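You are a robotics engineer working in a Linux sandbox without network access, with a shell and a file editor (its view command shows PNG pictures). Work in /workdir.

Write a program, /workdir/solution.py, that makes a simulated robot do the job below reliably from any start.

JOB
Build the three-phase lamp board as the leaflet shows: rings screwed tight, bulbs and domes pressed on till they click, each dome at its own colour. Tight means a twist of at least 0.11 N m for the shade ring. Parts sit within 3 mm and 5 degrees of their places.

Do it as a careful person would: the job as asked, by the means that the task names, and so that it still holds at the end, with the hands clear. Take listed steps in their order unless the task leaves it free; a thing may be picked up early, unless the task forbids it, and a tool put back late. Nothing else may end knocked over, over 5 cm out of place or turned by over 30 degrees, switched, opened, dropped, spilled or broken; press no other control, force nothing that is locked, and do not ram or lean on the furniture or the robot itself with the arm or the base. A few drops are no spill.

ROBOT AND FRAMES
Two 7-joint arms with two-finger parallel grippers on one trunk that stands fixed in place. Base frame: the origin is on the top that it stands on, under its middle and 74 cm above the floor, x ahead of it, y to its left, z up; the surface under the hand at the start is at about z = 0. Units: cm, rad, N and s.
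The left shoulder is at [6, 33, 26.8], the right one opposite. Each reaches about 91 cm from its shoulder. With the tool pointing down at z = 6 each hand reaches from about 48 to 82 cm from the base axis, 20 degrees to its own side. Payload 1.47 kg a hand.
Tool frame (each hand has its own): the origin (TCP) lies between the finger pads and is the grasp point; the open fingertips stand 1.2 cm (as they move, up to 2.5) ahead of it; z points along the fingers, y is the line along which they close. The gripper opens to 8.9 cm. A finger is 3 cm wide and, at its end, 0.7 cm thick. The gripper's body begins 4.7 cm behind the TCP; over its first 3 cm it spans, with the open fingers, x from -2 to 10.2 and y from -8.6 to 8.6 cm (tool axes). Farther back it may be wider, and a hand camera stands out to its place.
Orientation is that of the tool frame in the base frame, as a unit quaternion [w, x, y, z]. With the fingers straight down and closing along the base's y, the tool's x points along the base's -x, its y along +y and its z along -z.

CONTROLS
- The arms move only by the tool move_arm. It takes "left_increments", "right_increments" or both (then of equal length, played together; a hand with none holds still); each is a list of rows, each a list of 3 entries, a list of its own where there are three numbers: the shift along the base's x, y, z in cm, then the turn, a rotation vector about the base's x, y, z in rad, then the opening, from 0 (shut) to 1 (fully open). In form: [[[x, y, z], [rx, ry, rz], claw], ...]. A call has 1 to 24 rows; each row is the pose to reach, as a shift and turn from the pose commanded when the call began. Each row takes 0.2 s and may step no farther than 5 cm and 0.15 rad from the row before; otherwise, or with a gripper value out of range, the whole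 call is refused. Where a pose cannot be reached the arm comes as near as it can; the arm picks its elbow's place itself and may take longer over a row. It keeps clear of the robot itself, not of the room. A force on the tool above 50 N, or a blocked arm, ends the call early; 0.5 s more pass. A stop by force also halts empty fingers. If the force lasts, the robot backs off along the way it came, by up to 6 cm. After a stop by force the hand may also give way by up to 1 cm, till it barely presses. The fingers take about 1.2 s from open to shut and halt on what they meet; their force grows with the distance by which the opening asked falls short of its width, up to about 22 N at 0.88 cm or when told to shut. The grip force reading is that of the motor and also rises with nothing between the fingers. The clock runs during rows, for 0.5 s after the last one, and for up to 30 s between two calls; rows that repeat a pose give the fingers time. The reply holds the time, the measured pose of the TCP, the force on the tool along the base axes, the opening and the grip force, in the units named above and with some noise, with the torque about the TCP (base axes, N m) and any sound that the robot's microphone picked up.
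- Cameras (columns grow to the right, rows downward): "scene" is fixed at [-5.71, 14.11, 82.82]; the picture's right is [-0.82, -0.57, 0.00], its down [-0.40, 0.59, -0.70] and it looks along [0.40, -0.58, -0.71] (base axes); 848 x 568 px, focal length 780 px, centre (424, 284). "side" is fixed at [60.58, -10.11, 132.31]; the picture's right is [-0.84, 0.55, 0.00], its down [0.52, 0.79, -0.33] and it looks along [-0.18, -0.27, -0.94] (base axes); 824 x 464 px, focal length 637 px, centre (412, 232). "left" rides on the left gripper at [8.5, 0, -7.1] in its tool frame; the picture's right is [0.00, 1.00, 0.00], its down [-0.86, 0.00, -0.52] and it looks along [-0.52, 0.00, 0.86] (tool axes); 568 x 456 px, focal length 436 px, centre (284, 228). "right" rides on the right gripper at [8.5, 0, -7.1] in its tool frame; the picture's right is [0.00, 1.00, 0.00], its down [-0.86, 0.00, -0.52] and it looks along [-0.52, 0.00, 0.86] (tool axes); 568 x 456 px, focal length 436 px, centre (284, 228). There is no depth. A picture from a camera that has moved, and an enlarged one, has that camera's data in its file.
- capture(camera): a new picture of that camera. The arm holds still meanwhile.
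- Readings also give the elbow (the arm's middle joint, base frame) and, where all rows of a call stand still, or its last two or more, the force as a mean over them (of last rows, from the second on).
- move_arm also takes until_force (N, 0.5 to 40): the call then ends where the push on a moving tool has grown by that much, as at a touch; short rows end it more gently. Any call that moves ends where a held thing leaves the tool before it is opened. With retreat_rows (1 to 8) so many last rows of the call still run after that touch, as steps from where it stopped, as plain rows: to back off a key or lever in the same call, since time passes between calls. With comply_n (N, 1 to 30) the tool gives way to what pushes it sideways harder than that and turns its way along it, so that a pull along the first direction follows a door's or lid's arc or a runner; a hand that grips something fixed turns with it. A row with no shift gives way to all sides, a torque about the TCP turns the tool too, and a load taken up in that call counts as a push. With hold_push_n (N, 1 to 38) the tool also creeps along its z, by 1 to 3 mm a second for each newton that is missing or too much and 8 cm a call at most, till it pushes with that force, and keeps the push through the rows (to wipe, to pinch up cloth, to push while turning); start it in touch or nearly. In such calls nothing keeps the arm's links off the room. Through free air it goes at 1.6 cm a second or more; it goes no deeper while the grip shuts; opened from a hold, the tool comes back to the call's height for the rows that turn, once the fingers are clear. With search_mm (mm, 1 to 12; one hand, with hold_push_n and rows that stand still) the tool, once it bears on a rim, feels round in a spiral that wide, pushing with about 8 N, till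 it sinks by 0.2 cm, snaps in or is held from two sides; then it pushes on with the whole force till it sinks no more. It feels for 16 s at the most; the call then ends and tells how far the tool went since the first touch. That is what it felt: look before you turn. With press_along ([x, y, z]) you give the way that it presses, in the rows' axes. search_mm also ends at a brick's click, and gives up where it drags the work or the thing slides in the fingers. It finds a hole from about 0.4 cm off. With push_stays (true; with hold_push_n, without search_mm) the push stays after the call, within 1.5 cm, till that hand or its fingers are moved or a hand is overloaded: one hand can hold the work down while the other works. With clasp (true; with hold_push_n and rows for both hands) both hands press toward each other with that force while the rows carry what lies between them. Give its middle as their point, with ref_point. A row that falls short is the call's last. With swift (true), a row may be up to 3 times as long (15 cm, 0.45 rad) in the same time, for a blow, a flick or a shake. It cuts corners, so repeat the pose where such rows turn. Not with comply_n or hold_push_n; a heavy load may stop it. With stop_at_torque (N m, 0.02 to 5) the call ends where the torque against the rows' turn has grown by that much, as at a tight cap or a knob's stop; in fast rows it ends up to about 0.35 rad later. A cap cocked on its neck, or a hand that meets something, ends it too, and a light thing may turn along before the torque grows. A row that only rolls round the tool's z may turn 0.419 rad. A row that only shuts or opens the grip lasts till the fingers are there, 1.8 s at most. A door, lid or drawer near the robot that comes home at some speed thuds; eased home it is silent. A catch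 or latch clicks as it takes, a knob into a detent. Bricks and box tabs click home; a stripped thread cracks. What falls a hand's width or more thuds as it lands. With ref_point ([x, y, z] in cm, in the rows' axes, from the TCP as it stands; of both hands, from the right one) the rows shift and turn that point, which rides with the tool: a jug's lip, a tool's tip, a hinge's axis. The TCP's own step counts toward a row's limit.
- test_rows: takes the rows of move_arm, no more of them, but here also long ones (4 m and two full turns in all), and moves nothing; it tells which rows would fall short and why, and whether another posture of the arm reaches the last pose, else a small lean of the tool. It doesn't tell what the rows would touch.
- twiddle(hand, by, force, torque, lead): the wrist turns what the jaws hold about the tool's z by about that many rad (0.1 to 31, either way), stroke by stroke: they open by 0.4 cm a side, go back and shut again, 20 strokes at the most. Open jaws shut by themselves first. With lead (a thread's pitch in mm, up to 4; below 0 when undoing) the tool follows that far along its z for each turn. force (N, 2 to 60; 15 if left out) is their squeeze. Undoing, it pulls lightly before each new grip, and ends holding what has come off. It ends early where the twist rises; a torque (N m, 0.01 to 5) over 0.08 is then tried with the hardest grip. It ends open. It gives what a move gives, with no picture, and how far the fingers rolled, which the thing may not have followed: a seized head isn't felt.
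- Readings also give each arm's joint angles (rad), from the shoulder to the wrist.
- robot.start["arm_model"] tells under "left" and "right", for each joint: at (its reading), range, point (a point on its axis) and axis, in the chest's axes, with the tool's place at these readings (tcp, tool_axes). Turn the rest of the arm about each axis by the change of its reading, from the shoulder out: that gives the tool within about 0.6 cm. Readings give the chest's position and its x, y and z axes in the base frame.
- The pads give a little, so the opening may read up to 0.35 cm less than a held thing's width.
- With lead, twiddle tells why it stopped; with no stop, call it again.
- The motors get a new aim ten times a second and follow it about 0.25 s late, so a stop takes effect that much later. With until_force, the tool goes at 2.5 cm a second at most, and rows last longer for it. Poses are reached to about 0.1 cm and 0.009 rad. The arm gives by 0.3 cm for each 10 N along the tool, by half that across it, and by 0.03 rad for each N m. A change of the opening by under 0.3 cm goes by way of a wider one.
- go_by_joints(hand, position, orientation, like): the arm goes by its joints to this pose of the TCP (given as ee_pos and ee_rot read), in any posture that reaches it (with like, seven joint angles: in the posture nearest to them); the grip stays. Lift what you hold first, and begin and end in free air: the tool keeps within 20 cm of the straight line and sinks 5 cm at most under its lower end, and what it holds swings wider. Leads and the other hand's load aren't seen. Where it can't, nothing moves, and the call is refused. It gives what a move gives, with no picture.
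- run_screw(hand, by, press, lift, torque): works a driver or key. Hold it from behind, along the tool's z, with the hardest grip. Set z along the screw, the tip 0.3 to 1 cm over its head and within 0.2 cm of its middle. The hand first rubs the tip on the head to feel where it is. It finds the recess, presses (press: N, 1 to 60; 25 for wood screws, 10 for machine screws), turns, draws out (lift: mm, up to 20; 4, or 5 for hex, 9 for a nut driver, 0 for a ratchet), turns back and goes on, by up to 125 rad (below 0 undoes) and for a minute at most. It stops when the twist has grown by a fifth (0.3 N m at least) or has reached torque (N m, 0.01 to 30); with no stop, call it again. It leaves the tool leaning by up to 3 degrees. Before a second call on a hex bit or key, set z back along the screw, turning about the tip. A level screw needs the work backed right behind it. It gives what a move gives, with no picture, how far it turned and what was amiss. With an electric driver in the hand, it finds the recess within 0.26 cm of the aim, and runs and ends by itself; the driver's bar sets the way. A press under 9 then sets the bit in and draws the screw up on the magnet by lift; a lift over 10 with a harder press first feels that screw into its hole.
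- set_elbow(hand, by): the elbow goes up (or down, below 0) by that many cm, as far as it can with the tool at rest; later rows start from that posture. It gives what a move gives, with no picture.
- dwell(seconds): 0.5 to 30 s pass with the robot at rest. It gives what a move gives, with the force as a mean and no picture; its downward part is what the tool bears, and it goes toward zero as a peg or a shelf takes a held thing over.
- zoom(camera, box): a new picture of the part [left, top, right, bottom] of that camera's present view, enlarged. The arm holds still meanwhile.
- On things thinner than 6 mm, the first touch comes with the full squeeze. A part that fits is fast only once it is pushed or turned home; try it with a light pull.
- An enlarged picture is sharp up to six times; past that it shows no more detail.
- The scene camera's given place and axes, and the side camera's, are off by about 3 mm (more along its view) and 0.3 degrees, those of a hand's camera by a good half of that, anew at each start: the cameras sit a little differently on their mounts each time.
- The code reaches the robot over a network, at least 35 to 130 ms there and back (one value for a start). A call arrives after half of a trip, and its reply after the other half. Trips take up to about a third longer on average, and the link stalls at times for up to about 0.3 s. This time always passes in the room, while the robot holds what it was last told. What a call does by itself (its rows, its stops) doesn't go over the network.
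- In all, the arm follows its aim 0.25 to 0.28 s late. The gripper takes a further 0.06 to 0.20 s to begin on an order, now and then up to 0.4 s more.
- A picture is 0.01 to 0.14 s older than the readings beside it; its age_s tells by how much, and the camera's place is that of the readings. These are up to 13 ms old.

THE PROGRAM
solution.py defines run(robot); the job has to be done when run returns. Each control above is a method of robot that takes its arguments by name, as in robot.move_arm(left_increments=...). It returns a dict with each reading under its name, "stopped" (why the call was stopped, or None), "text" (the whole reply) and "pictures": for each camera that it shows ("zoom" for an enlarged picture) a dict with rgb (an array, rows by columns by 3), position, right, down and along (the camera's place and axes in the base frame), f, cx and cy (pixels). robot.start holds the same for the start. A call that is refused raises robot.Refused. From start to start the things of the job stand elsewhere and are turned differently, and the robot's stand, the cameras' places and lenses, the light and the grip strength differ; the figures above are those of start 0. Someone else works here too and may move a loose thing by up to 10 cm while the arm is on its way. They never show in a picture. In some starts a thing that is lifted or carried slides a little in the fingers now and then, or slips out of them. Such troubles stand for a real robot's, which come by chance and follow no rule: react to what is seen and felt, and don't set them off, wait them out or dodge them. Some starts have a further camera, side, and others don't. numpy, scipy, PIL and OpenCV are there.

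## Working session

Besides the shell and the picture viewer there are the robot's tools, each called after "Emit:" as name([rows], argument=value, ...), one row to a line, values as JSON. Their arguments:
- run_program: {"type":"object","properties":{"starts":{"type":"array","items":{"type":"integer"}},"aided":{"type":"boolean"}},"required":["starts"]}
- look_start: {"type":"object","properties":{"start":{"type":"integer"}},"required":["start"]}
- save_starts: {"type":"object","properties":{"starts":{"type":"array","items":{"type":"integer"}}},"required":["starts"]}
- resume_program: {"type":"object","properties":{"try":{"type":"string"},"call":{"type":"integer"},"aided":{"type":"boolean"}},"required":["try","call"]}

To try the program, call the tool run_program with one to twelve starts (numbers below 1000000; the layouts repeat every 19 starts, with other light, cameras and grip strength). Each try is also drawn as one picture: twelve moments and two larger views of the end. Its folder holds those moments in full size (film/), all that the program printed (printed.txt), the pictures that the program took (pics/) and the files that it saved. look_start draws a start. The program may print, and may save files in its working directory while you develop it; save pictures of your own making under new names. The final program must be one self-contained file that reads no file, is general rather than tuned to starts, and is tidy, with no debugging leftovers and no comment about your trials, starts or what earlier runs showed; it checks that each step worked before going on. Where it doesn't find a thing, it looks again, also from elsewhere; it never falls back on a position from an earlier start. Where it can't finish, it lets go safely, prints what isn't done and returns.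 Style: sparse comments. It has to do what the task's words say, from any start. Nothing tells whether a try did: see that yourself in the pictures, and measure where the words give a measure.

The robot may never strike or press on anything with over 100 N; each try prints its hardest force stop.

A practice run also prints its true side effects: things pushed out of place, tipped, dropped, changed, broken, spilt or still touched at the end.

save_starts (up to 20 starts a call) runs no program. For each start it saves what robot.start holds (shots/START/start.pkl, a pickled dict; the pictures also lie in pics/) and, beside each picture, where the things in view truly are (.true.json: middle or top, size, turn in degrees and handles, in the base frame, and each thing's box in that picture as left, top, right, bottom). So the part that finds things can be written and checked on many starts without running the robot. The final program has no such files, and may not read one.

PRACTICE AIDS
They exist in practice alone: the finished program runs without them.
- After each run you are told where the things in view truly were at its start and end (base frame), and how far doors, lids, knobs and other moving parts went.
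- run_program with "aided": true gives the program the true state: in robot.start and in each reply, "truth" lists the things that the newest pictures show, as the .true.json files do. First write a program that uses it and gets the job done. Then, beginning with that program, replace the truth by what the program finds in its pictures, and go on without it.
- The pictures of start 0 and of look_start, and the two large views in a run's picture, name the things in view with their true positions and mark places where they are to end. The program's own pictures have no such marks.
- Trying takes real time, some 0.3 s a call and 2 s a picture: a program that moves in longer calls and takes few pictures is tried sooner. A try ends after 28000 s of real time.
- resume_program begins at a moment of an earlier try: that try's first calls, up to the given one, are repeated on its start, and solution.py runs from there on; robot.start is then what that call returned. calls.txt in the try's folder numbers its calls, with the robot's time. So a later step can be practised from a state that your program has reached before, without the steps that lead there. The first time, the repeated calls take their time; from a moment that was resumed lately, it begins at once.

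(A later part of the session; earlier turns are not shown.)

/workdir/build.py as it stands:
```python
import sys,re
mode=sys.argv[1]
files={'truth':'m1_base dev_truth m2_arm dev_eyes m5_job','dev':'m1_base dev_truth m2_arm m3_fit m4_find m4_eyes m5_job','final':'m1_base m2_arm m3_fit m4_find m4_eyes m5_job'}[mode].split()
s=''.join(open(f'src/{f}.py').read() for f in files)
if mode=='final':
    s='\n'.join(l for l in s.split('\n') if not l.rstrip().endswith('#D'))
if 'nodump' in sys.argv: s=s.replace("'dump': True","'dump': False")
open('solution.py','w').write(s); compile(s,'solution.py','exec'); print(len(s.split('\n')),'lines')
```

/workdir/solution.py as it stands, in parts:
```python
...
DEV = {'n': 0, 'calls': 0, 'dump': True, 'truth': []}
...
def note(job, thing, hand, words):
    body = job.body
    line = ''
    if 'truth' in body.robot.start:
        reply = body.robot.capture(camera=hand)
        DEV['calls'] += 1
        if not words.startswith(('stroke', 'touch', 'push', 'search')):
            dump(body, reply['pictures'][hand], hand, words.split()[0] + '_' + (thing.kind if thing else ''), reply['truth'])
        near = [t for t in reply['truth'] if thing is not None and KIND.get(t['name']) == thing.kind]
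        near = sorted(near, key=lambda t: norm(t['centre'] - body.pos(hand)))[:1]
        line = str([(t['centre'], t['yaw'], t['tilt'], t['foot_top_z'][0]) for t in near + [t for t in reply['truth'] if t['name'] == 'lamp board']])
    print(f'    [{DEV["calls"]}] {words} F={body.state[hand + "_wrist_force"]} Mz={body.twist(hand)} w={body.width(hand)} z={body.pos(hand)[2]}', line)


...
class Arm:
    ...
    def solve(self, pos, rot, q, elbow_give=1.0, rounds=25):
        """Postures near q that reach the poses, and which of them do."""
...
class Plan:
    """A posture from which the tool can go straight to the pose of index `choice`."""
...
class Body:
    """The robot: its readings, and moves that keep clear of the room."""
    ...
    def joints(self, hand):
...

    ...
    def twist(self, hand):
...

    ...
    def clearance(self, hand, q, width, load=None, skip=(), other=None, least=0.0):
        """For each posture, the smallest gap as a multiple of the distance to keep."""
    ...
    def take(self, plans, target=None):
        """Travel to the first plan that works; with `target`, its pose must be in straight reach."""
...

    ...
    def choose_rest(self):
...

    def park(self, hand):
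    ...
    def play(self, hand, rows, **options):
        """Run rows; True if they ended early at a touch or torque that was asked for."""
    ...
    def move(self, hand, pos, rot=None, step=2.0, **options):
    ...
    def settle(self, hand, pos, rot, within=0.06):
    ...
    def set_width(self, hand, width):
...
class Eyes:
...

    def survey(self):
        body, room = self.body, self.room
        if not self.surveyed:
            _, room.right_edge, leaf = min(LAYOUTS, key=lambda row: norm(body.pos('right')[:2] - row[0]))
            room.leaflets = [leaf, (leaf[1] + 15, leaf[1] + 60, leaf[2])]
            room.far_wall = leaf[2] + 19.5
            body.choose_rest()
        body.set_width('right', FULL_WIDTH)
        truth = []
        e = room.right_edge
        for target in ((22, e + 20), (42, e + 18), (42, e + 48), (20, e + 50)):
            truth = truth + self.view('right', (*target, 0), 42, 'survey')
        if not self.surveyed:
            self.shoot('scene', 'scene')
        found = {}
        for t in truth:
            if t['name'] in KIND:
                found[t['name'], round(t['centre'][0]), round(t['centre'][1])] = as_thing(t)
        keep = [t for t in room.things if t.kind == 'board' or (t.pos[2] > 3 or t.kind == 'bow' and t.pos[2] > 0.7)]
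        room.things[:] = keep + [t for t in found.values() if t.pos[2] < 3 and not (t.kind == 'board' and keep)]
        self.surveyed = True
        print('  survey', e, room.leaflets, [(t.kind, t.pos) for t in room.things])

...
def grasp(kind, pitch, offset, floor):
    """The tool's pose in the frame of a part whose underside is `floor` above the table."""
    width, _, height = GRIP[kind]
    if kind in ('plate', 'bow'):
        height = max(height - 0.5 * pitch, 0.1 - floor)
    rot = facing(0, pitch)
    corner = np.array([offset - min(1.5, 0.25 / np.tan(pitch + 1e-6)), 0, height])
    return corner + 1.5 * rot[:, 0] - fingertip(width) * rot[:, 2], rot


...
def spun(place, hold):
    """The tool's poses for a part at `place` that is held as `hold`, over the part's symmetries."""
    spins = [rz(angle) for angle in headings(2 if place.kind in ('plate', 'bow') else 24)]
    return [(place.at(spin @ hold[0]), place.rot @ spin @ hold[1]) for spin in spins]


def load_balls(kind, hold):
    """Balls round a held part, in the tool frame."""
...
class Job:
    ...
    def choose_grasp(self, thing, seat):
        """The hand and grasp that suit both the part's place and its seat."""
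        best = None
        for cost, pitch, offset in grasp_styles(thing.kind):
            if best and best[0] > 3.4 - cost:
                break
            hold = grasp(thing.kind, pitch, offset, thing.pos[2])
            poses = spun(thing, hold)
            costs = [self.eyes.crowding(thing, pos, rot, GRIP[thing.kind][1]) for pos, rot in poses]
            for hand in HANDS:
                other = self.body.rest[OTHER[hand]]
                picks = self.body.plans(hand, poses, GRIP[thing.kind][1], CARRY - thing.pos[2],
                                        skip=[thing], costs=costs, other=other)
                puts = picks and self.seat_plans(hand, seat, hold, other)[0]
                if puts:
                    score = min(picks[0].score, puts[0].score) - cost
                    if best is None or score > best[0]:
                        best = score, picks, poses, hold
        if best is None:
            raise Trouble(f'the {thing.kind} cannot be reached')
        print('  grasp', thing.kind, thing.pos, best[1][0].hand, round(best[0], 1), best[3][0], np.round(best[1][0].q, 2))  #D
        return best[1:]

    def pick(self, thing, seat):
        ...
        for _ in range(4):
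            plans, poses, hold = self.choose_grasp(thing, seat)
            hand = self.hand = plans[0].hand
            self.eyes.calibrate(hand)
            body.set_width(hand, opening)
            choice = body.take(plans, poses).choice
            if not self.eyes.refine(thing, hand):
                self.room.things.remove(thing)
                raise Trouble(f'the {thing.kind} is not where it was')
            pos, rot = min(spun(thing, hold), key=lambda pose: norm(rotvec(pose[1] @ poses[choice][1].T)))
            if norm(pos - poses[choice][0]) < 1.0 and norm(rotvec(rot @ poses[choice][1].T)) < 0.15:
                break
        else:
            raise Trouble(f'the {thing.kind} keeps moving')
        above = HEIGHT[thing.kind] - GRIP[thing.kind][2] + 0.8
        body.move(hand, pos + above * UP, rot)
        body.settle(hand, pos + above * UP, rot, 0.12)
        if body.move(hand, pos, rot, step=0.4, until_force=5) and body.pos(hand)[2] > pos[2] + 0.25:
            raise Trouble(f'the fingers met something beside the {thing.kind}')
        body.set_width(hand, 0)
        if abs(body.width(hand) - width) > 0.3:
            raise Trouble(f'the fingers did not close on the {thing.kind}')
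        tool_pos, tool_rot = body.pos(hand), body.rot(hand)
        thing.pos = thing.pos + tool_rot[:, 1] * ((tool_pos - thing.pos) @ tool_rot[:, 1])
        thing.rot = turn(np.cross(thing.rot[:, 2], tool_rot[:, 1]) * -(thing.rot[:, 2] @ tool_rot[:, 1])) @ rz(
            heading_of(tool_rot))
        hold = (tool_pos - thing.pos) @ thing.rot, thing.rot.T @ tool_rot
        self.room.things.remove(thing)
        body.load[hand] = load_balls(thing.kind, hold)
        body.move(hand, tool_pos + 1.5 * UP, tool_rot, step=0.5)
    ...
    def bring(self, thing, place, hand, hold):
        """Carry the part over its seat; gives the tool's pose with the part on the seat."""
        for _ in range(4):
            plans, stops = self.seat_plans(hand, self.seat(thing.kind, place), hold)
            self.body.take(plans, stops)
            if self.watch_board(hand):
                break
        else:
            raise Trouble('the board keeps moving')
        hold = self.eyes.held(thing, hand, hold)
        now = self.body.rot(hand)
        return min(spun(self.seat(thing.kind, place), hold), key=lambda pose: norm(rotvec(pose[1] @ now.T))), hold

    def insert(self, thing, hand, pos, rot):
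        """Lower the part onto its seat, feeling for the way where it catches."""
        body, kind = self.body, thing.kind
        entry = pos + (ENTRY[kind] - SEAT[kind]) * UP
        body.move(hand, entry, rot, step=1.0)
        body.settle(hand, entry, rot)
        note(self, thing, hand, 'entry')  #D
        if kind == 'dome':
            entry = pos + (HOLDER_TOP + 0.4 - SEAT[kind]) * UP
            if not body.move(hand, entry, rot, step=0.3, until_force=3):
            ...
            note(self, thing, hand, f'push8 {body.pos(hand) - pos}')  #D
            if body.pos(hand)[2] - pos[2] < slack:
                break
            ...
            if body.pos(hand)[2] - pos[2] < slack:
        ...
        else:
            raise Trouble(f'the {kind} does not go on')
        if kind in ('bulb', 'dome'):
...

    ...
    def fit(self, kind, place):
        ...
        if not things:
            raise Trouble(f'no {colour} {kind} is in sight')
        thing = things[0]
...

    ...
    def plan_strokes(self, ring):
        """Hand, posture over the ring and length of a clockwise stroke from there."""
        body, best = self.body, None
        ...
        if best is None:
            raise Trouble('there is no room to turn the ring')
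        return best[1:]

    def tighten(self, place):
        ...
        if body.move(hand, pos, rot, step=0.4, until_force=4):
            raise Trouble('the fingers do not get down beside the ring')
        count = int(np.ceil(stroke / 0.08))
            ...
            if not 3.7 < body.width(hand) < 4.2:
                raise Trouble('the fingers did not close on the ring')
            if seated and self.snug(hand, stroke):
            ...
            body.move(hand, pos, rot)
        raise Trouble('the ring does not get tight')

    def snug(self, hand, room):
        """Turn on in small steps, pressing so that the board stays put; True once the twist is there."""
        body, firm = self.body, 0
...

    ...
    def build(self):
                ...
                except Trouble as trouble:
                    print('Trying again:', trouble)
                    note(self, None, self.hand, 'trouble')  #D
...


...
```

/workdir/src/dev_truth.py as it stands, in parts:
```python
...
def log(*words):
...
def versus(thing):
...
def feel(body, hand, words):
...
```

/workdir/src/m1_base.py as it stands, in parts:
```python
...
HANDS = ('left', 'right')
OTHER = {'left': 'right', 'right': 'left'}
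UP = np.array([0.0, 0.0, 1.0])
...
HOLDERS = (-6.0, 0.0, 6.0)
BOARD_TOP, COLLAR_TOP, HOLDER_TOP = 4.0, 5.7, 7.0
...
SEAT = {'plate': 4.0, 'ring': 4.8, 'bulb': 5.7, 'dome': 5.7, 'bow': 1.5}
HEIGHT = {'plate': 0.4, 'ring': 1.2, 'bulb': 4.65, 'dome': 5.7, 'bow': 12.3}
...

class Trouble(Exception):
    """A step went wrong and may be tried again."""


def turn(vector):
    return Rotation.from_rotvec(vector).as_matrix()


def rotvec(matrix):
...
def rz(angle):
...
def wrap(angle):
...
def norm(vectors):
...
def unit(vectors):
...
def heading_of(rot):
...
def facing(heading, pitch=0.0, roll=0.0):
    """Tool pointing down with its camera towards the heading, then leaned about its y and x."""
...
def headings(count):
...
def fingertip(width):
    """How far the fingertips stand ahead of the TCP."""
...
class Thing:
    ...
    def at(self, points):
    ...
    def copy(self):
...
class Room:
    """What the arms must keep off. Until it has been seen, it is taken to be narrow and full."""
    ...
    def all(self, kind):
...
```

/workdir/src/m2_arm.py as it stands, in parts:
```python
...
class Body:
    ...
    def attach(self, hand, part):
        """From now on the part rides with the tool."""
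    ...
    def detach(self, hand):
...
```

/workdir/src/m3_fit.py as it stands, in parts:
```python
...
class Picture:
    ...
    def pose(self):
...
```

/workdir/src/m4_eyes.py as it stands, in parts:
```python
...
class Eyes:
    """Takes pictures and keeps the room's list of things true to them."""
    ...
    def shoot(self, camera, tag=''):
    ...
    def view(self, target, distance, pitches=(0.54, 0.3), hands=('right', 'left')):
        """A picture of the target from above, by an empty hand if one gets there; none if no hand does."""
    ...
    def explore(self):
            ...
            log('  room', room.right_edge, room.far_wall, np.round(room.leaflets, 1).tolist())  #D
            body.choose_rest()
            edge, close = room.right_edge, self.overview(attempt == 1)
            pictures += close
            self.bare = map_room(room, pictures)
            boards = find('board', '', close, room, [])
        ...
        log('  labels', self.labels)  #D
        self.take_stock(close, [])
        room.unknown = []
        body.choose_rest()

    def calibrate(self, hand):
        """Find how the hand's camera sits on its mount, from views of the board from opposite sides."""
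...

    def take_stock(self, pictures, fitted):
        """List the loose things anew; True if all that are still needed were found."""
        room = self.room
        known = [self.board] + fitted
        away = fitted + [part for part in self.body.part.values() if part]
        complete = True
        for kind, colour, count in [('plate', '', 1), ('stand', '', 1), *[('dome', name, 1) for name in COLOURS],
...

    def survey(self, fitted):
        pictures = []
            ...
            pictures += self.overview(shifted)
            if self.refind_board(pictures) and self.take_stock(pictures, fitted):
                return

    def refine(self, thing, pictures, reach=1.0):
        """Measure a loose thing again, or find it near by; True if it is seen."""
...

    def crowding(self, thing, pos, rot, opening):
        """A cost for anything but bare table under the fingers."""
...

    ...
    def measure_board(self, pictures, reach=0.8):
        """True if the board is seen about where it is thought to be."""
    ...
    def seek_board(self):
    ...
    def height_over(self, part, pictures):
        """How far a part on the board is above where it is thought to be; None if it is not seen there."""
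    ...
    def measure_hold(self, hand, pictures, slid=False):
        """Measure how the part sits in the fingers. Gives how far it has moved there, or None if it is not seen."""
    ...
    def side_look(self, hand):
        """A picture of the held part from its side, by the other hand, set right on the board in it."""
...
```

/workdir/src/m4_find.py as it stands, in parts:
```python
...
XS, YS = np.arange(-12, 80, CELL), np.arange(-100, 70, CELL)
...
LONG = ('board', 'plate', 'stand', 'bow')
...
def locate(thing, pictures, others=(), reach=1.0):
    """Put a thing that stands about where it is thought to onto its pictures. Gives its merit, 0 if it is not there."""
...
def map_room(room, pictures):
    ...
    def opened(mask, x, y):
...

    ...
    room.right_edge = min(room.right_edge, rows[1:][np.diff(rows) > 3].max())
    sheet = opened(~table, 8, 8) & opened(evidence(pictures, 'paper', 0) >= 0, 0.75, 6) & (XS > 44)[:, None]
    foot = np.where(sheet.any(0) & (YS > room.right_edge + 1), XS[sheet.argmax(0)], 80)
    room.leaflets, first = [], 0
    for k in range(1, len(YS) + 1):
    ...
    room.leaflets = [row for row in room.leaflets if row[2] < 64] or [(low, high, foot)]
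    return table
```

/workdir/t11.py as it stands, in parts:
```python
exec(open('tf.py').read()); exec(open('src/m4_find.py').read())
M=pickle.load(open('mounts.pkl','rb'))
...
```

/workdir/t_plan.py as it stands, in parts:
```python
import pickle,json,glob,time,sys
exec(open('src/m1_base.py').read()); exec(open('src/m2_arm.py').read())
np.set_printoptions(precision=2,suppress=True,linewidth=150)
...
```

```bash
cd /workdir && python3 - <<'EOF'
s=open('src/m4_find.py').read()
s=s.replace("""sheet = opened(~table, 8, 8) &""","""sheet = opened(~table & (YS > room.right_edge), 8, 8) &""")
s=s.replace("""np.where(sheet.any(0) & (YS > room.right_edge + 1), XS""","""np.where(sheet.any(0), XS""")
open('src/m4_find.py','w').write(s)
EOF
python3 t13.py side | grep -E '^(9|12|6) ' -A1; grep -h -E 'tight |MOVED' runs/023_start*/printed.txt | cut -c1-150 | awk 'NR%3==0 || /MOVED/' | head -30; grep -h -E '(push|done|touch|search)' runs/023_start1/printed.txt | cut -c1-190 | head -50
```

```text
6 (-42, (-34.6, 7.4, 48.8)) | -41.75 67.55 [[-40, -37, 58], [-36, -34, 49], [-35, 8, 49], [28, 37, 48], [36, 70, 44]] 1.0
      -> -41.75 67.55 [[-40, -36, 58], [-36, -35, 50], [-36, 8, 49], [28, 37, 48], [36, 70, 44]]
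--
9 (-52, (-46.0, -3.0, 53.7)) | -51.0 72.8 [[-51, -49, 44], [-47, -44, 64], [-44, 0, 54], [18, 29, 53], [28, 70, 44]] 1.0
      -> -51.75 72.8 [[-51, -49, 44], [-47, -44, 63], [-44, 0, 54], [18, 29, 53], [28, 70, 44]]
--
12 (-47, (-41.0, 2.0, 53.7)) | -46.75 71.8 [[-45, -43, 44], [-44, 0, 53], [23, 34, 52], [33, 70, 44]] 0.8
13 (-42, (-35.2, 6.8, 48.2)) | -41.25 67.3 [[-40, -36, 58], [-37, -35, 50], [-36, 7, 48], [28, 33, 47], [32, 70, 44]] 0.8
    [397] tight 14.3 F=[-3.6, -0.3, 7.7] Mz=0.33 w=3.9 z=7.22 [([37.3, -57.1, 5.0], 162.0, 0, 4.4), ([37.8, -51.2, 3.5], -94.0, 0, 0.0)]
   MOVED board [ 37.1 -51.1   0. ] [ 37.8 -51.2   0. ] -1.5533430342749535 -1.6406094968746698
    [226] tight 12.7 F=[-4.1, 2.1, 8.3] Mz=0.38 w=3.88 z=7.2 [([30.0, -17.2, 5.0], 16.0, 0, 4.4), ([30.0, -17.2, 3.5], -91.0, 0, 0.0)]
    [231] tight 12.7 F=[-2.1, 1.7, 8.4] Mz=0.3 w=3.89 z=7.01 [([31.6, -19.4, 5.0], -45.0, 0, 4.4), ([31.6, -19.4, 3.5], -91.0, 0, 0.0)]
    [216] tight 12.8 F=[-4.4, -1.5, 7.3] Mz=0.29 w=3.98 z=7.22 [([34.9, -30.5, 5.0], -119.0, 0, 4.4), ([34.9, -30.5, 3.5], -90.0, 0, 0.0)]
    [217] tight 12.7 F=[-3.3, 3.2, 8.2] Mz=0.29 w=3.91 z=7.18 [([35.9, -18.8, 5.0], -132.0, 0, 4.4), ([35.9, -18.8, 3.5], -91.0, 0, 0.0)]
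    [210] tight 12.6 F=[-4.4, -2.0, 9.1] Mz=0.29 w=3.9 z=7.23 [([36.0, -29.1, 5.0], 176.0, 0, 4.4), ([36.0, -29.1, 3.5], -82.0, 0, 0.0)]
    [262] tight 12.7 F=[-1.4, 2.8, 8.8] Mz=0.37 w=3.97 z=7.28 [([34.4, -16.5, 5.0], 105.0, 0, 4.4), ([34.4, -16.5, 3.5], -93.0, 0, 0.0)]
    [222] tight 12.7 F=[-2.8, 3.5, 8.2] Mz=0.28 w=3.86 z=7.21 [([32.1, -16.7, 5.0], -103.0, 0, 4.4), ([32.1, -16.7, 3.5], -91.0, 0, 0.0)]
    [229] tight 12.7 F=[-2.6, -1.1, 8.3] Mz=0.41 w=3.86 z=7.17 [([35.3, -19.1, 5.0], 123.0, 0, 4.4), ([35.3, -19.1, 3.5], -89.0, 0, 0.0)]
    [233] tight 12.7 F=[-2.9, 1.0, 7.1] Mz=0.33 w=3.83 z=7.16 [([34.7, -23.4, 5.0], -116.0, 0, 4.4), ([34.7, -23.4, 3.5], -88.0, 0, 0.0)]
    [55] touch [ 0.02 -0.02  0.5 ] F=[0.5, 0.1, 1.1] Mz=0.06 w=5.62 z=6.49 [([30.1, -17.3, 4.7], -92.0, 0, 4.5), ([30.1, -17.3, 3.5], -92.0, 0, 0.0)]
    [60] done         F=[-0.4, 0.1, 0.9] Mz=-0.07 w=6.64 z=15.72 [([30.1, -17.3, 4.2], -92.0, 0, 4.0), ([30.1, -17.3, 3.5], -92.0, 0, 0.0)]
    [79] touch [ 0.03 -0.06  0.9 ] F=[0.4, 0.1, 1.0] Mz=0.04 w=3.82 z=8.39 [([30.4, -11.3, 6.3], 58.0, 0, 5.7), ([30.1, -17.3, 3.5], -92.0, 0, 0.0)]
    [81] push8 [ 0.08 -0.16  0.89] F=[-0.5, 0.4, 7.4] Mz=0.03 w=3.82 z=8.38 [([30.4, -11.4, 6.3], 58.0, 0, 5.7), ([30.1, -17.3, 3.5], -92.0, 0, 0.0)]
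      [82] move_arm {'stopped': 'stopped in row 2 (left hand): it sank and bears again, or is held from two sides; the commanded pose is now the measured one', 'the left tool went since the 
    [83] search [-0.14  0.18 -0.02] F=[0.5, -0.3, -0.2] Mz=-0.03 w=3.82 z=7.47 [([30.2, -11.1, 5.4], 58.0, 0, 4.8), ([30.0, -17.1, 3.5], -91.0, 0, 0.0)]
    [88] done           F=[0.1, 0.7, 0.6] Mz=0.02 w=5.0 z=15.92 [([30.2, -11.1, 5.4], 58.0, 0, 4.8), ([30.0, -17.1, 3.5], -91.0, 0, 0.0)]
    [168] touch [-0.02 -0.01  0.  ] F=[-0.4, 0.0, -0.2] Mz=0.02 w=3.88 z=7.46 [([30.0, -17.1, 5.4], 29.0, 0, 4.8), ([30.0, -17.1, 3.5], -91.0, 0, 0.0)]
    [173] done          F=[0.3, 0.1, -0.4] Mz=-0.01 w=4.99 z=15.83 [([30.0, -17.1, 5.4], 29.0, 0, 4.8), ([30.0, -17.1, 3.5], -91.0, 0, 0.0)]
    [251] touch [ 0.03  0.02 -0.02] F=[-0.4, 0.0, -0.8] Mz=0.01 w=3.86 z=7.54 [([29.9, -23.1, 5.4], -46.0, 0, 4.8), ([30.0, -17.1, 3.5], -91.0, 0, 0.0)]
    [256] done         F=[0.0, 0.3, 0.0] Mz=0.01 w=5.0 z=15.92 [([29.9, -23.1, 5.4], -46.0, 0, 4.8), ([30.0, -17.1, 3.5], -91.0, 0, 0.0)]
    [338] touch [-0.01  0.05  0.03] F=[-0.5, -0.2, 0.4] Mz=0.03 w=2.05 z=10.49 [([30.4, -11.3, 8.0], 73.0, 0, 5.7), ([30.2, -17.3, 3.5], -92.0, 0, 0.0)]
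    [340] push [0.01 0.03 0.02] F=[-2.2, 5.3, 10.1] Mz=0.0 w=2.05 z=10.48 [([30.4, -11.3, 8.0], 73.0, 0, 5.7), ([30.2, -17.3, 3.5], -92.0, 0, 0.0)]
    [346] done     snap       F=[-0.3, -0.7, 0.1] Mz=-0.01 w=3.12 z=17.82 [([30.4, -11.3, 8.0], 73.0, 0, 5.7), ([30.2, -17.3, 3.5], -92.0, 0, 0.0)]
    [367] touch [-0.06 -0.02  1.14] F=[0.3, -0.1, 0.7] Mz=-0.01 w=2.11 z=11.61 [([30.2, -17.3, 9.2], 148.0, 0, 6.8), ([30.2, -17.3, 3.5], -92.0, 0, 0.0)]
    [369] push8 [-0.05 -0.01  0.04] F=[-2.9, 4.1, 9.7] Mz=-0.02 w=2.11 z=10.51 [([30.2, -17.3, 8.0], 148.0, 0, 5.7), ([30.2, -17.3, 3.5], -92.0, 0, 0.0)]
    [371] push [-0.04 -0.01  0.04] F=[-3.8, 5.1, 11.2] Mz=0.0 w=2.11 z=10.51 [([30.2, -17.3, 8.0], 148.0, 0, 5.7), ([30.2, -17.3, 3.5], -92.0, 0, 0.0)]
    [377] done      snap       F=[0.3, -0.7, -0.7] Mz=-0.02 w=3.05 z=17.82 [([30.2, -17.3, 8.0], 149.0, 0, 5.7), ([30.2, -17.3, 3.5], -92.0, 0, 0.0)]
    [398] touch [-0.03 -0.01  0.02] F=[-0.2, 0.2, -1.6] Mz=0.0 w=2.01 z=10.62 [([30.0, -23.3, 8.0], -137.0, 0, 5.7), ([30.2, -17.3, 3.5], -92.0, 0, 0.0)]
    [400] push [ 0.02 -0.07  0.03] F=[-2.9, 7.4, 12.1] Mz=0.0 w=2.01 z=10.63 [([30.0, -23.4, 8.0], -137.0, 0, 5.7), ([30.2, -17.3, 3.5], -92.0, 0, 0.0)]
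    [406] done   snap       F=[-0.4, 0.5, -0.9] Mz=-0.02 w=3.13 z=17.72 [([30.0, -23.3, 8.0], -137.0, 0, 5.7), ([30.2, -17.4, 3.5], -92.0, 0, 0.0)]
    [431] touch [ 0.02 -0.05  1.35] F=[0.3, 1.1, 1.1] Mz=0.0 w=3.22 z=11.55 [([30.4, -11.5, 9.9], -122.0, 0, 7.0), ([30.2, -17.4, 3.5], -92.0, 0, 0.0)]
    [433] push8 [ 0.07 -0.14  1.32] F=[-0.8, 1.3, 7.6] Mz=-0.02 w=3.22 z=11.52 [([30.5, -11.5, 9.8], -122.0, 0, 7.0), ([30.2, -17.4, 3.5], -92.0, 0, 0.0)]
      [434] move_arm {'stopped': 'stopped in row 2 (left hand): it sank and bears again, or is held from two sides; the commanded pose is now the measured one', 'the left tool went since the
    [435] search [0.19 0.22 0.07] F=[-0.1, 0.1, 1.0] Mz=0.01 w=3.22 z=10.27 [([30.6, -11.2, 8.6], -122.0, 0, 5.7), ([30.4, -17.2, 3.5], -92.0, 0, 0.0)]
    [437] push [0.2  0.21 0.06] F=[-3.1, 4.3, 11.1] Mz=-0.01 w=3.22 z=10.26 [([30.6, -11.2, 8.6], -122.0, 0, 5.7), ([30.4, -17.2, 3.5], -92.0, 0, 0.0)]
    [443] done         snap       F=[0.3, -0.1, 0.5] Mz=-0.03 w=4.36 z=17.72 [([30.6, -11.2, 8.6], -122.0, 0, 5.7), ([30.4, -17.2, 3.5], -92.0, 0, 0.0)]
    [502] touch [ 0.08 -0.04  1.33] F=[0.2, -0.3, -0.2] Mz=0.0 w=3.35 z=11.52 [([30.5, -17.2, 9.9], 43.0, 0, 7.0), ([30.4, -17.2, 3.5], -92.0, 0, 0.0)]
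    [504] push8 [ 0.09 -0.14  1.33] F=[-0.4, 1.8, 7.6] Mz=0.01 w=3.35 z=11.52 [([30.5, -17.3, 9.8], 43.0, 0, 7.0), ([30.4, -17.2, 3.5], -92.0, 0, 0.0)]
      [505] move_arm {'stopped': 'stopped in row 2 (left hand): it sank and bears again, or is held from two sides; the commanded pose is now the measured one', 'the left tool went since the
    [506] search [-0.14  0.16  0.03] F=[-0.3, 0.1, 0.2] Mz=-0.01 w=3.35 z=10.22 [([30.3, -17.1, 8.6], 43.0, 0, 5.7), ([30.3, -17.1, 3.5], -92.0, 0, 0.0)]
    [508] push [-0.14  0.15  0.03] F=[-2.5, 5.4, 11.3] Mz=0.0 w=3.35 z=10.22 [([30.3, -17.1, 8.6], 43.0, 0, 5.7), ([30.3, -17.1, 3.5], -92.0, 0, 0.0)]
    [514] done          snap       F=[-0.3, 0.5, -0.4] Mz=-0.02 w=4.36 z=17.59 [([30.3, -17.1, 8.6], 43.0, 0, 5.7), ([30.3, -17.1, 3.5], -92.0, 0, 0.0)]
    [541] touch [ 0.02 -0.08  1.33] F=[0.7, -0.4, 1.2] Mz=-0.01 w=3.33 z=11.44 [([30.1, -23.2, 9.9], -3.0, 0, 7.0), ([30.3, -17.1, 3.5], -92.0, 0, 0.0)]
    [543] push8 [ 0.02 -0.12  1.29] F=[0.2, 1.7, 8.2] Mz=0.02 w=3.33 z=11.4 [([30.1, -23.3, 9.8], -3.0, 2, 6.9), ([30.3, -17.1, 3.5], -92.0, 0, 0.0)]
      [544] move_arm {'stopped': 'stopped in row 2 (left hand): it sank and bears again, or is held from two sides; the commanded pose is now the measured one', 'the left tool went since the
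    [545] search [-0.24  0.14  0.04] F=[0.2, -0.5, 1.0] Mz=-0.01 w=3.33 z=10.15 [([29.9, -23.0, 8.6], -3.0, 0, 5.7), ([30.2, -17.0, 3.5], -93.0, 0, 0.0)]
    [547] push [-0.23  0.13  0.04] F=[-2.8, 5.4, 10.4] Mz=0.03 w=3.33 z=10.15 [([29.9, -23.0, 8.6], -3.0, 0, 5.7), ([30.2, -17.0, 3.5], -93.0, 0, 0.0)]
    [553] done       snap       F=[-1.0, -1.1, 0.0] Mz=0.02 w=4.35 z=17.42 [([29.9, -23.0, 8.6], -3.0, 0, 5.7), ([30.2, -17.1, 3.5], -93.0, 0, 0.0)]
    [594] touch [0.15 0.03 0.04] F=[0.0, 0.3, 1.1] Mz=0.18 w=1.39 z=14.53 [([30.2, -17.0, 7.7], -93.0, 1, 1.5), ([30.2, -17.1, 3.5], -93.0, 0, 0.0)]
    [599] done         F=[0.1, 0.4, 0.4] Mz=-0.01 w=2.38 z=26.27 [([30.1, -17.1, 7.7], -93.0, 0, 1.5), ([30.2, -17.1, 3.5], -93.0, 0, 0.0)]
```

```bash
cd /workdir && python3 - <<'EOF'
s=open('src/m4_find.py').read()
old=s[s.index("    room.leaflets, first = [], 0"):s.index("    return table")]
new='''    runs, first = [], 0
    for k in range(1, len(YS) + 1):
        if k == len(YS) or np.ptp(foot[first:k + 1]) > 2:
            runs.append((YS[first] - 0.5, YS[k - 1] + 0.5, foot[first:k].min() - 0.2))
            first = k
    low, high, main = max((run for run in runs if 0 < run[0] - room.right_edge < 30),
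                          key=lambda run: (run[2] < 64) * (run[1] - run[0]), default=(-200, 200, 45))
    room.far_wall = min(main, 55) + 19
    room.leaflets = [(low, high, main)] + [(left, right, max(x, main) if left < low else x)
                                           for left, right, x in runs if x < 64 and left != low]
'''
s=s.replace(old,new)
open('src/m4_find.py','w').write(s)
s=open('src/m1_base.py').read()
s=s.replace('''class Trouble(Exception):
    """A step went wrong and may be tried again."""
''','''class Trouble(Exception):
    """A step went wrong and may be tried again."""


class Lost(Trouble):
    """A part is not where it was thought to be."""
''')
open('src/m1_base.py','w').write(s)
EOF
python3 t13.py side | grep -E '^(9|12|6) ' -A1
cat > src/m5_job.py <<'EOF'
# ---------------------------------------------------------------- the job

# Width between the pads, opening to come down with, height of the fingertips on the part.
GRIP = {'plate': (5.6, 7.2, -0.45), 'ring': (3.95, 5.3, 0.25), 'bulb': (2.1, 3.5, 2.3),
        'dome': (3.35, 4.8, 2.0), 'bow': (1.4, 3.4, 10.6)}
# Height of a part's underside just over what it may first touch, and when it is carried.
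ENTRY = {'plate': 7.4, 'ring': 7.4, 'bulb': 7.4, 'dome': 10.8, 'bow': 4.9}
CARRY = 13.2
RING_HOME, RING_GRIP, RING_OPENING = 4.4, 7.25, 5.0
TIGHT = 0.25
STILL = [0.0, 0.0, 0.0]
DOWN = [0.0, 0.0, -1.0]


def grasp(kind, pitch, offset, floor):
    """The tool's pose in the frame of a part whose underside is `floor` above the table."""
    width, _, height = GRIP[kind]
    if kind in LONG:
        height = max(height - 0.5 * pitch, 0.1 - floor)
    rot = facing(0, pitch)
    corner = np.array([offset - min(1.5, 0.25 / np.tan(pitch + 1e-6)), 0, height])
    return corner + 1.5 * rot[:, 0] - fingertip(width) * rot[:, 2], rot


def grasp_styles(kind):
    """Cost, lean, shift along the part and slant of the way up, the plainest first."""
    offsets = (0, 6, -6) if kind == 'plate' else (0,)
    pitches = (0, 0.25) if kind == 'bow' else (0, 0.25, 0.5, 0.75)
    return sorted((2 * pitch + 0.1 * abs(offset) + 4 * slant, pitch, offset, slant)
                  for pitch in pitches for offset in offsets for slant in ((0, 0.35) if pitch > 0.3 else (0,)))


def spun(place, hold):
    """The tool's poses for a part at `place` that is held as `hold`, over the part's symmetries."""
    spins = [rz(angle) for angle in headings(2 if place.kind in LONG else 24)]
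    return [(place.at(spin @ hold[0]), place.rot @ spin @ hold[1]) for spin in spins]


def nearest(place, hold, rot):
    """Of those poses, the one that is turned least from `rot`."""
    if place.kind in LONG:
        return min(spun(place, hold), key=lambda pose: norm(rotvec(pose[1] @ rot.T)))
    between = place.rot.T @ rot @ hold[1].T
    spin = rz(np.arctan2(between[1, 0] - between[0, 1], between[0, 0] + between[1, 1]))
    return place.at(spin @ hold[0]), place.rot @ spin @ hold[1]


@dataclass(eq=False)
class Grasp:
    score: float
    plans: list
    poses: list
    ways: list
    hold: tuple
    opening: float


class Job:
    def __init__(self, robot):
        self.room = Room()
        self.body = Body(robot, self.room)
        self.eyes = Eyes(self.body, self.room)
        self.fitted = {}
        self.turned = dict.fromkeys(HOLDERS, 0.0)
        self.hand = 'right'
        self.origin = None

    @property
    def board(self):
        return self.eyes.board

    def seat(self, kind, place):
        return Thing(kind, self.board.at([place, 0, SEAT[kind]]), self.board.rot)

    def holding(self, hand):
        part = self.body.part[hand]
        return bool(part) and self.body.width(hand) > 0.5 * GRIP[part.kind][0]

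    def watch_board(self, pictures):
        """Measure the board again; True if it stood about where it was thought to."""
        if self.eyes.measure_board(pictures):
            return True
        self.eyes.seek_board()
        return False

    # -- picking up

    def seat_plans(self, hand, seat, hold, need=1.0):
        """Plans to stand over the seat with the part, and the tool's poses where it is let go."""
        poses = spun(seat, hold)
        pos, rot = poses[0]
        short = max(0.0, BOARD_TOP + 0.9 - pos[2] + fingertip(3) + 1.5 * abs(rot[2, 0])) * (seat.kind == 'plate')
        stops = [(pos + short * UP, rot) for pos, rot in poses]
        rise = (CARRY - seat.pos[2] - short) * UP
        load = load_balls(seat.kind, hold)
        return self.body.plans(hand, stops, GRIP[seat.kind][0] + 0.8, rise, load, need=need), stops

    def choose_grasp(self, thing, seat):
        """The hand and grasp that suit both the part's place and its seat; with less room if need be."""
        width, opening, _ = GRIP[thing.kind]
        for opening, need in ((opening, 1.0), (width + 0.9, 0.9), (width + 0.7, 0.3)):
            best = None
            for cost, pitch, offset, slant in grasp_styles(thing.kind):
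                if best and best.score > 3.4 - cost:
                    break
                hold = grasp(thing.kind, pitch, offset, thing.pos[2])
                poses = spun(thing, hold)
                ways = [UP - slant * unit(rot[:, 2] * [1, 1, 0]) for _, rot in poses]
                rises = (CARRY - thing.pos[2]) * np.array(ways)
                costs = [self.eyes.crowding(thing, pos, rot, opening) for pos, rot in poses]
                for hand in HANDS:
                    picks = self.body.plans(hand, poses, opening, rises, skip=[thing], costs=costs, need=need)
                    puts = picks and self.seat_plans(hand, seat, hold, need)[0]
                    if puts:
                        score = min(picks[0].score, puts[0].score) - cost - 0.5 * (hand not in self.eyes.calibrated)
                        if best is None or score > best.score:
                            best = Grasp(score, picks, poses, ways, hold, opening)
            if best:
                log('  grasp', thing.kind, thing.pos, best.plans[0].hand, round(best.score, 1), best.hold[0], opening, best.ways[0], np.round(best.plans[0].q, 2))  #D
                return best
        raise Trouble(f'the {thing.kind} cannot be reached')

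    def reach_for(self, thing, seat):
        """Come down to just over a part, following it if it is moved. Gives the grasping pose and the way up."""
        body, eyes = self.body, self.eyes
        above = HEIGHT[thing.kind] - GRIP[thing.kind][2] + 0.8
        unseen = 0
        for _ in range(6):
            chosen = self.choose_grasp(thing, seat)
            hand = self.hand = chosen.plans[0].hand
            eyes.calibrate(hand)
            body.set_width(hand, chosen.opening)
            choice = body.take(chosen.plans, chosen.poses).choice
            (pos, rot), way, hover = chosen.poses[choice], chosen.ways[choice], body.pos(hand)
            if not eyes.refine(thing, [eyes.shoot(hand, 'hover_' + thing.kind)]):
                raise Lost(f'the {thing.kind} is not where it was')
            goal = nearest(thing, chosen.hold, rot)
            if norm(goal[0] - pos) > 1.0 or norm(rotvec(goal[1] @ rot.T)) > 0.15:
                continue
            pos, rot = goal
            body.move(hand, pos + above * way, rot)
            body.settle(hand, pos + above * way, rot, 0.12)
            if eyes.confirm(thing, [eyes.shoot(hand, 'low_' + thing.kind)]) or unseen:
                pos, rot = nearest(thing, chosen.hold, rot)
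                body.settle(hand, pos + above * way, rot, 0.12)
                return pos, rot, way
            unseen += 1
            body.move(hand, hover)
        raise Trouble(f'the {thing.kind} keeps moving')

    def pick(self, thing, seat):
        """Take a part up to carrying height."""
        body = self.body
        pos, rot, way = self.reach_for(thing, seat)
        hand = self.hand
        if body.move(hand, pos, rot, step=0.4, until_force=5) and body.pos(hand)[2] > pos[2] + 0.25:
            raise Lost(f'the fingers met something beside the {thing.kind}')
        body.set_width(hand, 0)
        feel(body, hand, f'grip {body.pos(hand) - pos}')  #D
        if abs(body.width(hand) - GRIP[thing.kind][0]) > 0.3:
            raise Lost(f'the fingers did not close on the {thing.kind}')
        pos, rot = body.pos(hand), body.rot(hand)
        across = rot[:, 1]
        thing.pos = thing.pos + across * ((pos - thing.pos) @ across)
        thing.rot = turn(np.cross(UP, across) * -across[2]) @ rz(heading_of(rot))
        self.origin = thing.copy()
        self.room.things.remove(thing)
        body.attach(hand, thing)
        body.move(hand, pos + 1.5 * UP, rot, step=0.5)
        body.move(hand, pos + (CARRY - self.origin.pos[2]) * way, rot)

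    # -- putting on

    def check_hold(self, hand, pictures, from_side=False):
        """Measure the part in the fingers, more thoroughly if it has slid there."""
        eyes, kind = self.eyes, self.body.part[hand].kind
        if not self.holding(hand):
            raise Lost(f'the {kind} has slipped out')
        before = self.body.part[hand]
        moved = None if from_side else eyes.measure_hold(hand, pictures)
        if moved is None or moved > 0.3:
            self.body.attach(hand, before)
            if kind != 'ring':
                pictures = pictures + eyes.side_look(hand)
            if eyes.measure_hold(hand, pictures, slid=True) is None:
                raise Trouble(f'the {kind} is not seen in the fingers')

    def bring(self, hand, place):
        """Carry the part to just over its seat; gives the tool's pose with the part on the seat."""
        body, eyes, kind = self.body, self.eyes, self.body.part[hand].kind

        def goal():
            return nearest(self.seat(kind, place), body.hold[hand], body.rot(hand))

        for _ in range(5):
            for need in (1.0, 0.3):
                plans, stops = self.seat_plans(hand, self.seat(kind, place), body.hold[hand], need)
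                if plans:
                    break
            body.take(plans, stops)
            hover, planned = body.pos(hand), goal()
            pictures = [eyes.shoot(hand, 'over_' + kind)]
            if not self.watch_board(pictures):
                continue
            self.check_hold(hand, pictures)
            pos, rot = goal()
            if norm(pos - planned[0]) > 1.5 or norm(rotvec(rot @ planned[1].T)) > 0.15:
                continue
            entry = (ENTRY[kind] - SEAT[kind]) * UP
            body.move(hand, pos + entry, rot, step=1.0)
            body.settle(hand, pos + entry, rot)
            pictures = [eyes.shoot(hand, 'entry_' + kind)]
            if eyes.measure_board(pictures, 0.5):
                self.check_hold(hand, pictures, from_side=kind == 'bow')
                pos, rot = goal()
                body.settle(hand, pos + entry, rot)
                return pos, rot
            body.move(hand, hover)
        raise Trouble('the board keeps moving')

    def insert(self, hand, pos, rot):
        """Lower the part onto its seat, feeling for the way where it catches."""
        body, kind = self.body, self.body.part[hand].kind
        slack = {'plate': 1.1, 'bow': 1.2}.get(kind, 0.45)

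        def is_down():
            feel(body, hand, f'insert {body.pos(hand) - pos}')  #D
            return body.pos(hand)[2] - pos[2] < slack

        body.heard = ''
        if kind == 'dome':
            rim = pos + (HOLDER_TOP + 0.4 - SEAT[kind]) * UP
            if not body.move(hand, rim, rot, step=0.3, until_force=3):
                body.settle(hand, rim, rot)
        for _ in range(3):
            if not body.move(hand, np.r_[body.pos(hand)[:2], pos[2] - 0.5], rot, step=0.2, until_force=3):
                if body.state[hand + '_wrist_force'][2] < 2:
                    raise Trouble(f'the {kind} met nothing at its seat')
            if is_down():
                break
            body.play(hand, [[STILL, STILL, 0]] * 6, hold_push_n=8, press_along=DOWN)
            if is_down():
                break
            body.play(hand, [[STILL, STILL, 0]] * 2, hold_push_n=8, search_mm=4, press_along=DOWN)
            if is_down():
                break
        else:
            raise Trouble(f'the {kind} does not go on')
        if kind in ('bulb', 'dome'):
            for push in (11, 16, 22):
                body.play(hand, [[STILL, STILL, 0]] * 5, hold_push_n=push, press_along=DOWN)
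                if is_down() and 'snap' in body.heard:
                    break
            else:
                raise Trouble(f'the {kind} does not click')
            body.move(hand, body.pos(hand) + 0.4 * UP)

    def let_go(self, hand, width, rise):
        body = self.body
        part = body.part[hand] and body.detach(hand)
        body.set_width(hand, width + 1.0)
        body.move(hand, body.pos(hand) + 2 * UP, step=0.7)
        body.move(hand, body.pos(hand) + (rise - 2) * UP)
        return part

    def inspect(self, part, hand):
        """How far a part on the board stands above its seat, looking again from elsewhere if in doubt."""
        pictures = [self.eyes.shoot(hand, 'done_' + part.kind)]
        if self.watch_board(pictures):
            height = self.eyes.height_over(part, pictures)
            if height is not None and height < 0.3:
                return height
        pictures = self.eyes.view(part.pos, 24, (-0.2, 0.0))
        self.watch_board(pictures)
        return self.eyes.height_over(part, pictures)

    def fit(self, kind, place):
        """Put a part on; a part that is in the hand already is used."""
        colour = self.eyes.labels[place] if kind == 'dome' else ''
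        if not self.body.part[self.hand]:
            seat = self.seat(kind, place)
            things = [thing for thing in self.room.all(kind) if not thing.fitted and thing.colour == colour]
            if not things:
                raise Lost(f'no {colour} {kind} is in sight')
            self.pick(min(things, key=lambda thing: norm(thing.pos - seat.pos)), seat)
        hand = self.hand
        self.insert(hand, *self.bring(hand, place))
        part, seat = self.let_go(hand, GRIP[kind][0], CARRY - SEAT[kind]), self.seat(kind, place)
        part.pos, part.rot, part.fitted = seat.pos, seat.rot, True
        self.room.things.append(part)
        height = self.inspect(part, hand)
        if height is None and kind not in ('bulb', 'dome'):
            self.room.things.remove(part)
            raise Lost(f'the {kind} is not on its seat')
        if height is not None and height > 0.4:
            part.pos, part.fitted = part.pos + height * UP, False
            raise Trouble(f'the {kind} stands too high')
        self.fitted[kind, place] = part

    # -- screwing

    def plan_strokes(self, ring):
        """Hand, posture over the ring and length of a clockwise stroke from there."""
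        body, best = self.body, None
        poses = [(ring.pos * [1, 1, 0] + RING_GRIP * UP, facing(heading)) for heading in headings(8)]
        for hand in (self.hand, OTHER[self.hand]):
            arm, other = body.arms[hand], body.rest[OTHER[hand]]
            for plan in body.plans(hand, poses, RING_OPENING, 8 * UP, skip=[ring])[:8]:
                pos, rot = poses[plan.choice]
                low = np.repeat(arm.solve(pos[None], rot[None], plan.q[None])[0], 58, 0)
                low[:, 6] = arm.sign * np.linspace(-2.85, 2.85, 58)
                gap = body.clearance(hand, low, RING_OPENING, skip=[ring], other=other)
                high = np.c_[np.tile(plan.q[:6], (58, 1)), low[:, 6]]
                gap = np.minimum(gap, body.clearance(hand, high, RING_OPENING, other=other))
                for steps in (19, 14, 9):
                    worst = np.lib.stride_tricks.sliding_window_view(np.minimum(gap, 2.0), steps + 2).min(1)
                    first = np.argmax(worst - 0.02 * np.abs(high[:len(worst), 6] - body.joints(hand)[6]))
                    score = worst[first] + 0.1 * steps + 0.5 * plan.score + 0.4 * (hand == self.hand)
                    if worst[first] > 1 and (best is None or score > best[0]):
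                        best = score, hand, high[first], 0.1 * steps
        if best is None:
            raise Trouble('there is no room to turn the ring')
        return best[1:]

    def tighten(self, kind, place):
        body, eyes, ring = self.body, self.eyes, self.fitted[kind, place]
        for _ in range(4):
            hand, q, stroke = self.plan_strokes(ring)
            self.hand = hand
            eyes.calibrate(hand)
            body.set_width(hand, RING_OPENING)
            body.take([Plan(hand, 0, q, 0)])
            if self.watch_board([eyes.shoot(hand, 'tighten')]):
                break
        else:
            raise Trouble('the board keeps moving')
        pos, rot = self.board.at([place, 0, RING_GRIP]), facing(heading_of(body.rot(hand)))
        body.move(hand, pos + 2.6 * UP, rot)
        body.settle(hand, pos + 2.6 * UP, rot, 0.1)
        if body.move(hand, pos, rot, step=0.4, until_force=4):
            raise Trouble('the fingers do not get down beside the ring')
        count = int(np.ceil(stroke / 0.08))
        rows = [[STILL, [0, 0, -stroke * k / count], 0] for k in range(1, count + 1)]
        seated = False
        for _ in range(int(20 / stroke) + 4):
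            body.settle(hand, pos, rot, 0.1)
            body.set_width(hand, 0)
            if abs(body.width(hand) - GRIP[kind][0]) > 0.25:
                raise Trouble('the fingers did not close on the ring')
            if seated and self.snug(hand, stroke):
                break
            seated = not seated and body.play(hand, rows, hold_push_n=6, stop_at_torque=0.12)
            self.turned[place] += wrap(heading_of(rot) - heading_of(body.rot(hand)))
            feel(body, hand, f'stroke {self.turned[place]:.1f} {seated}')  #D
            body.set_width(hand, RING_OPENING)
            body.move(hand, pos, rot)
        else:
            raise Trouble('the ring does not get tight')
        self.let_go(hand, GRIP[kind][0], CARRY - RING_HOME)
        ring.pos[2] = RING_HOME
        height = self.inspect(ring, hand)
        if self.turned[place] < 11 and (height is None or height > 0.2):
            raise Trouble('the ring is not screwed home')

    def snug(self, hand, stroke):
        """Turn on in small steps, pressing so that the board stays put; True once the twist is there."""
        body, twists = self.body, [0.0] * 4
        for _ in range(int(stroke / 0.05)):
            body.play(hand, [[STILL, [0, 0, -0.05], 0]] * 2, hold_push_n=9)
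            twists.append(body.twist(hand))
            feel(body, hand, 'snug')  #D
            if body.pos(hand)[2] < RING_GRIP - 0.35:
                return False
            if (twists[-1] > TIGHT and twists[-2] > TIGHT - 0.06) or np.mean(twists[-4:]) > TIGHT - 0.07:
                return True
        return False

    # -- the whole

    def withdraw(self):
        """Bring the working hand up, with its part if it still has it."""
        body, hand = self.body, self.hand
        if body.part[hand] and not self.holding(hand):
            body.detach(hand)
        part = body.part[hand]
        rise = CARRY - part.pos[2] if part else 17 - body.pos(hand)[2]
        if not part and body.claw[hand] == 0:
            body.set_width(hand, body.width(hand) + 1.2)
        if rise > 0.5:
            body.move(hand, body.pos(hand) + rise * UP, step=1.0)

    def put_back(self):
        """Set the held part down where it was taken from."""
        body, hand = self.body, self.hand
        part, place = body.part[hand], self.origin
        poses = spun(place, body.hold[hand])
        plans = body.plans(hand, poses, GRIP[part.kind][0] + 1, (CARRY - place.pos[2]) * UP, body.load[hand], need=0.3)
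        pos, rot = poses[body.take(plans, poses).choice]
        body.move(hand, pos + 4.5 * UP, rot)
        body.settle(hand, pos + 4.5 * UP, rot)
        body.move(hand, pos - 0.5 * UP, rot, step=0.25, until_force=3)
        self.room.things.append(self.let_go(hand, GRIP[part.kind][0], CARRY))

    def attempt(self, step, *arguments):
        """Run a step, setting things right and trying again when it fails; True if it worked."""
        lost = False
        for count in range(8):
            try:
                if count:
                    held = self.body.part[self.hand]
                    self.withdraw()
                    lost |= bool(held) and not self.body.part[self.hand]
                    if self.body.part[self.hand] and count % 2 == 0:
                        self.put_back()
                    if lost:
                        self.eyes.survey()
                        lost = False
                log('STEP', step.__name__, arguments)  #D
                step(*arguments)
                return True
            except (Trouble, self.body.robot.Refused) as trouble:
                print('Trying again:', trouble)
                log('TROUBLE', trouble)  #D
                lost |= isinstance(trouble, Lost)
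        return False

    def leave(self):
        self.withdraw()
        if self.body.part[self.hand]:
            self.put_back()
        self.body.park(self.hand)

    def build(self):
        steps = [(self.fit, 'plate', 0.0)]
        for place in HOLDERS:
            steps += [(self.fit, 'ring', place), (self.tighten, 'ring', place)]
        steps += [(self.fit, kind, place) for kind in ('bulb', 'dome') for place in HOLDERS]
        steps += [(self.fit, 'bow', 0.0)]
        if self.attempt(self.eyes.explore):
            while steps and self.attempt(*steps[0]):
                del steps[0]
        self.attempt(self.leave)
        for step, kind, place in steps:
            print(f'Not done: {step.__name__} the {kind} at {place:+.0f} cm along the board')
        if not steps:
            print('The lamp board is built.')


def run(robot):
    Job(robot).build()
EOF
python3 - <<'EOF'
s=open('/workdir/src/m4_eyes.py').read()
s=s.replace("self.take_stock(close, [])","self.take_stock(close)")
s=s.replace("def take_stock(self, pictures, fitted):","def take_stock(self, pictures):")
s=s.replace("""        room = self.room
        known = [self.board] + fitted
""","""        room = self.room
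        fitted = [thing for thing in room.things if thing.fitted]
        known = [self.board] + fitted
""")
s=s.replace("def survey(self, fitted):","def survey(self):").replace("self.take_stock(pictures, fitted):\n                return","self.take_stock(pictures):\n                return")
s=s.replace('''    def crowding(self''','''    def confirm(self, thing, pictures):
        """True if a loose thing is seen within a few millimetres of where it is thought to be."""
        probe = thing.copy()
        seen = locate(probe, pictures, [other for other in self.room.things if other is not thing], 0.4)
        log('  confirm', DEV['match'], probe.pos - thing.pos, versus(probe))  #D
        if seen and norm(probe.pos - thing.pos) < 0.5:
            thing.pos, thing.rot = probe.pos, probe.rot
            return True
        return False

    def crowding(self''')
s=s.replace("""        room.unknown = []
        body.choose_rest()""","""        room.unknown = []
        body.choose_rest()
""").replace("body.choose_rest()\n\n\n","body.choose_rest()\n\n")
open('/workdir/src/m4_eyes.py','w').write(s)
EOF
cp solution.py solution_aided.py; python3 build.py dev
```

```text
6 (-42, (-34.6, 7.4, 48.8)) | -41.75 67.55 [[-35, 8, 49], [-40, -37, 58], [-36, -34, 49], [28, 37, 48], [36, 70, 44]] 0.7
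      -> -41.75 67.55 [[-36, 8, 49], [-40, -36, 58], [-36, -35, 50], [28, 37, 48], [36, 70, 44]]
--
9 (-52, (-46.0, -3.0, 53.7)) | -51.0 72.8 [[-44, 0, 54], [-47, -44, 64], [18, 29, 53], [28, 70, 44]] 0.7
      -> -51.75 72.8 [[-44, 0, 54], [-47, -44, 63], [18, 29, 53], [28, 70, 44]]
--
12 (-47, (-41.0, 2.0, 53.7)) | -46.75 71.8 [[-44, 0, 53], [23, 34, 52], [33, 70, 44]] 0.8
13 (-42, (-35.2, 6.8, 48.2)) | -41.25 67.3 [[-36, 7, 48], [-40, -36, 58], [-37, -35, 50], [28, 33, 47], [32, 70, 44]] 0.6
1846 lines
```

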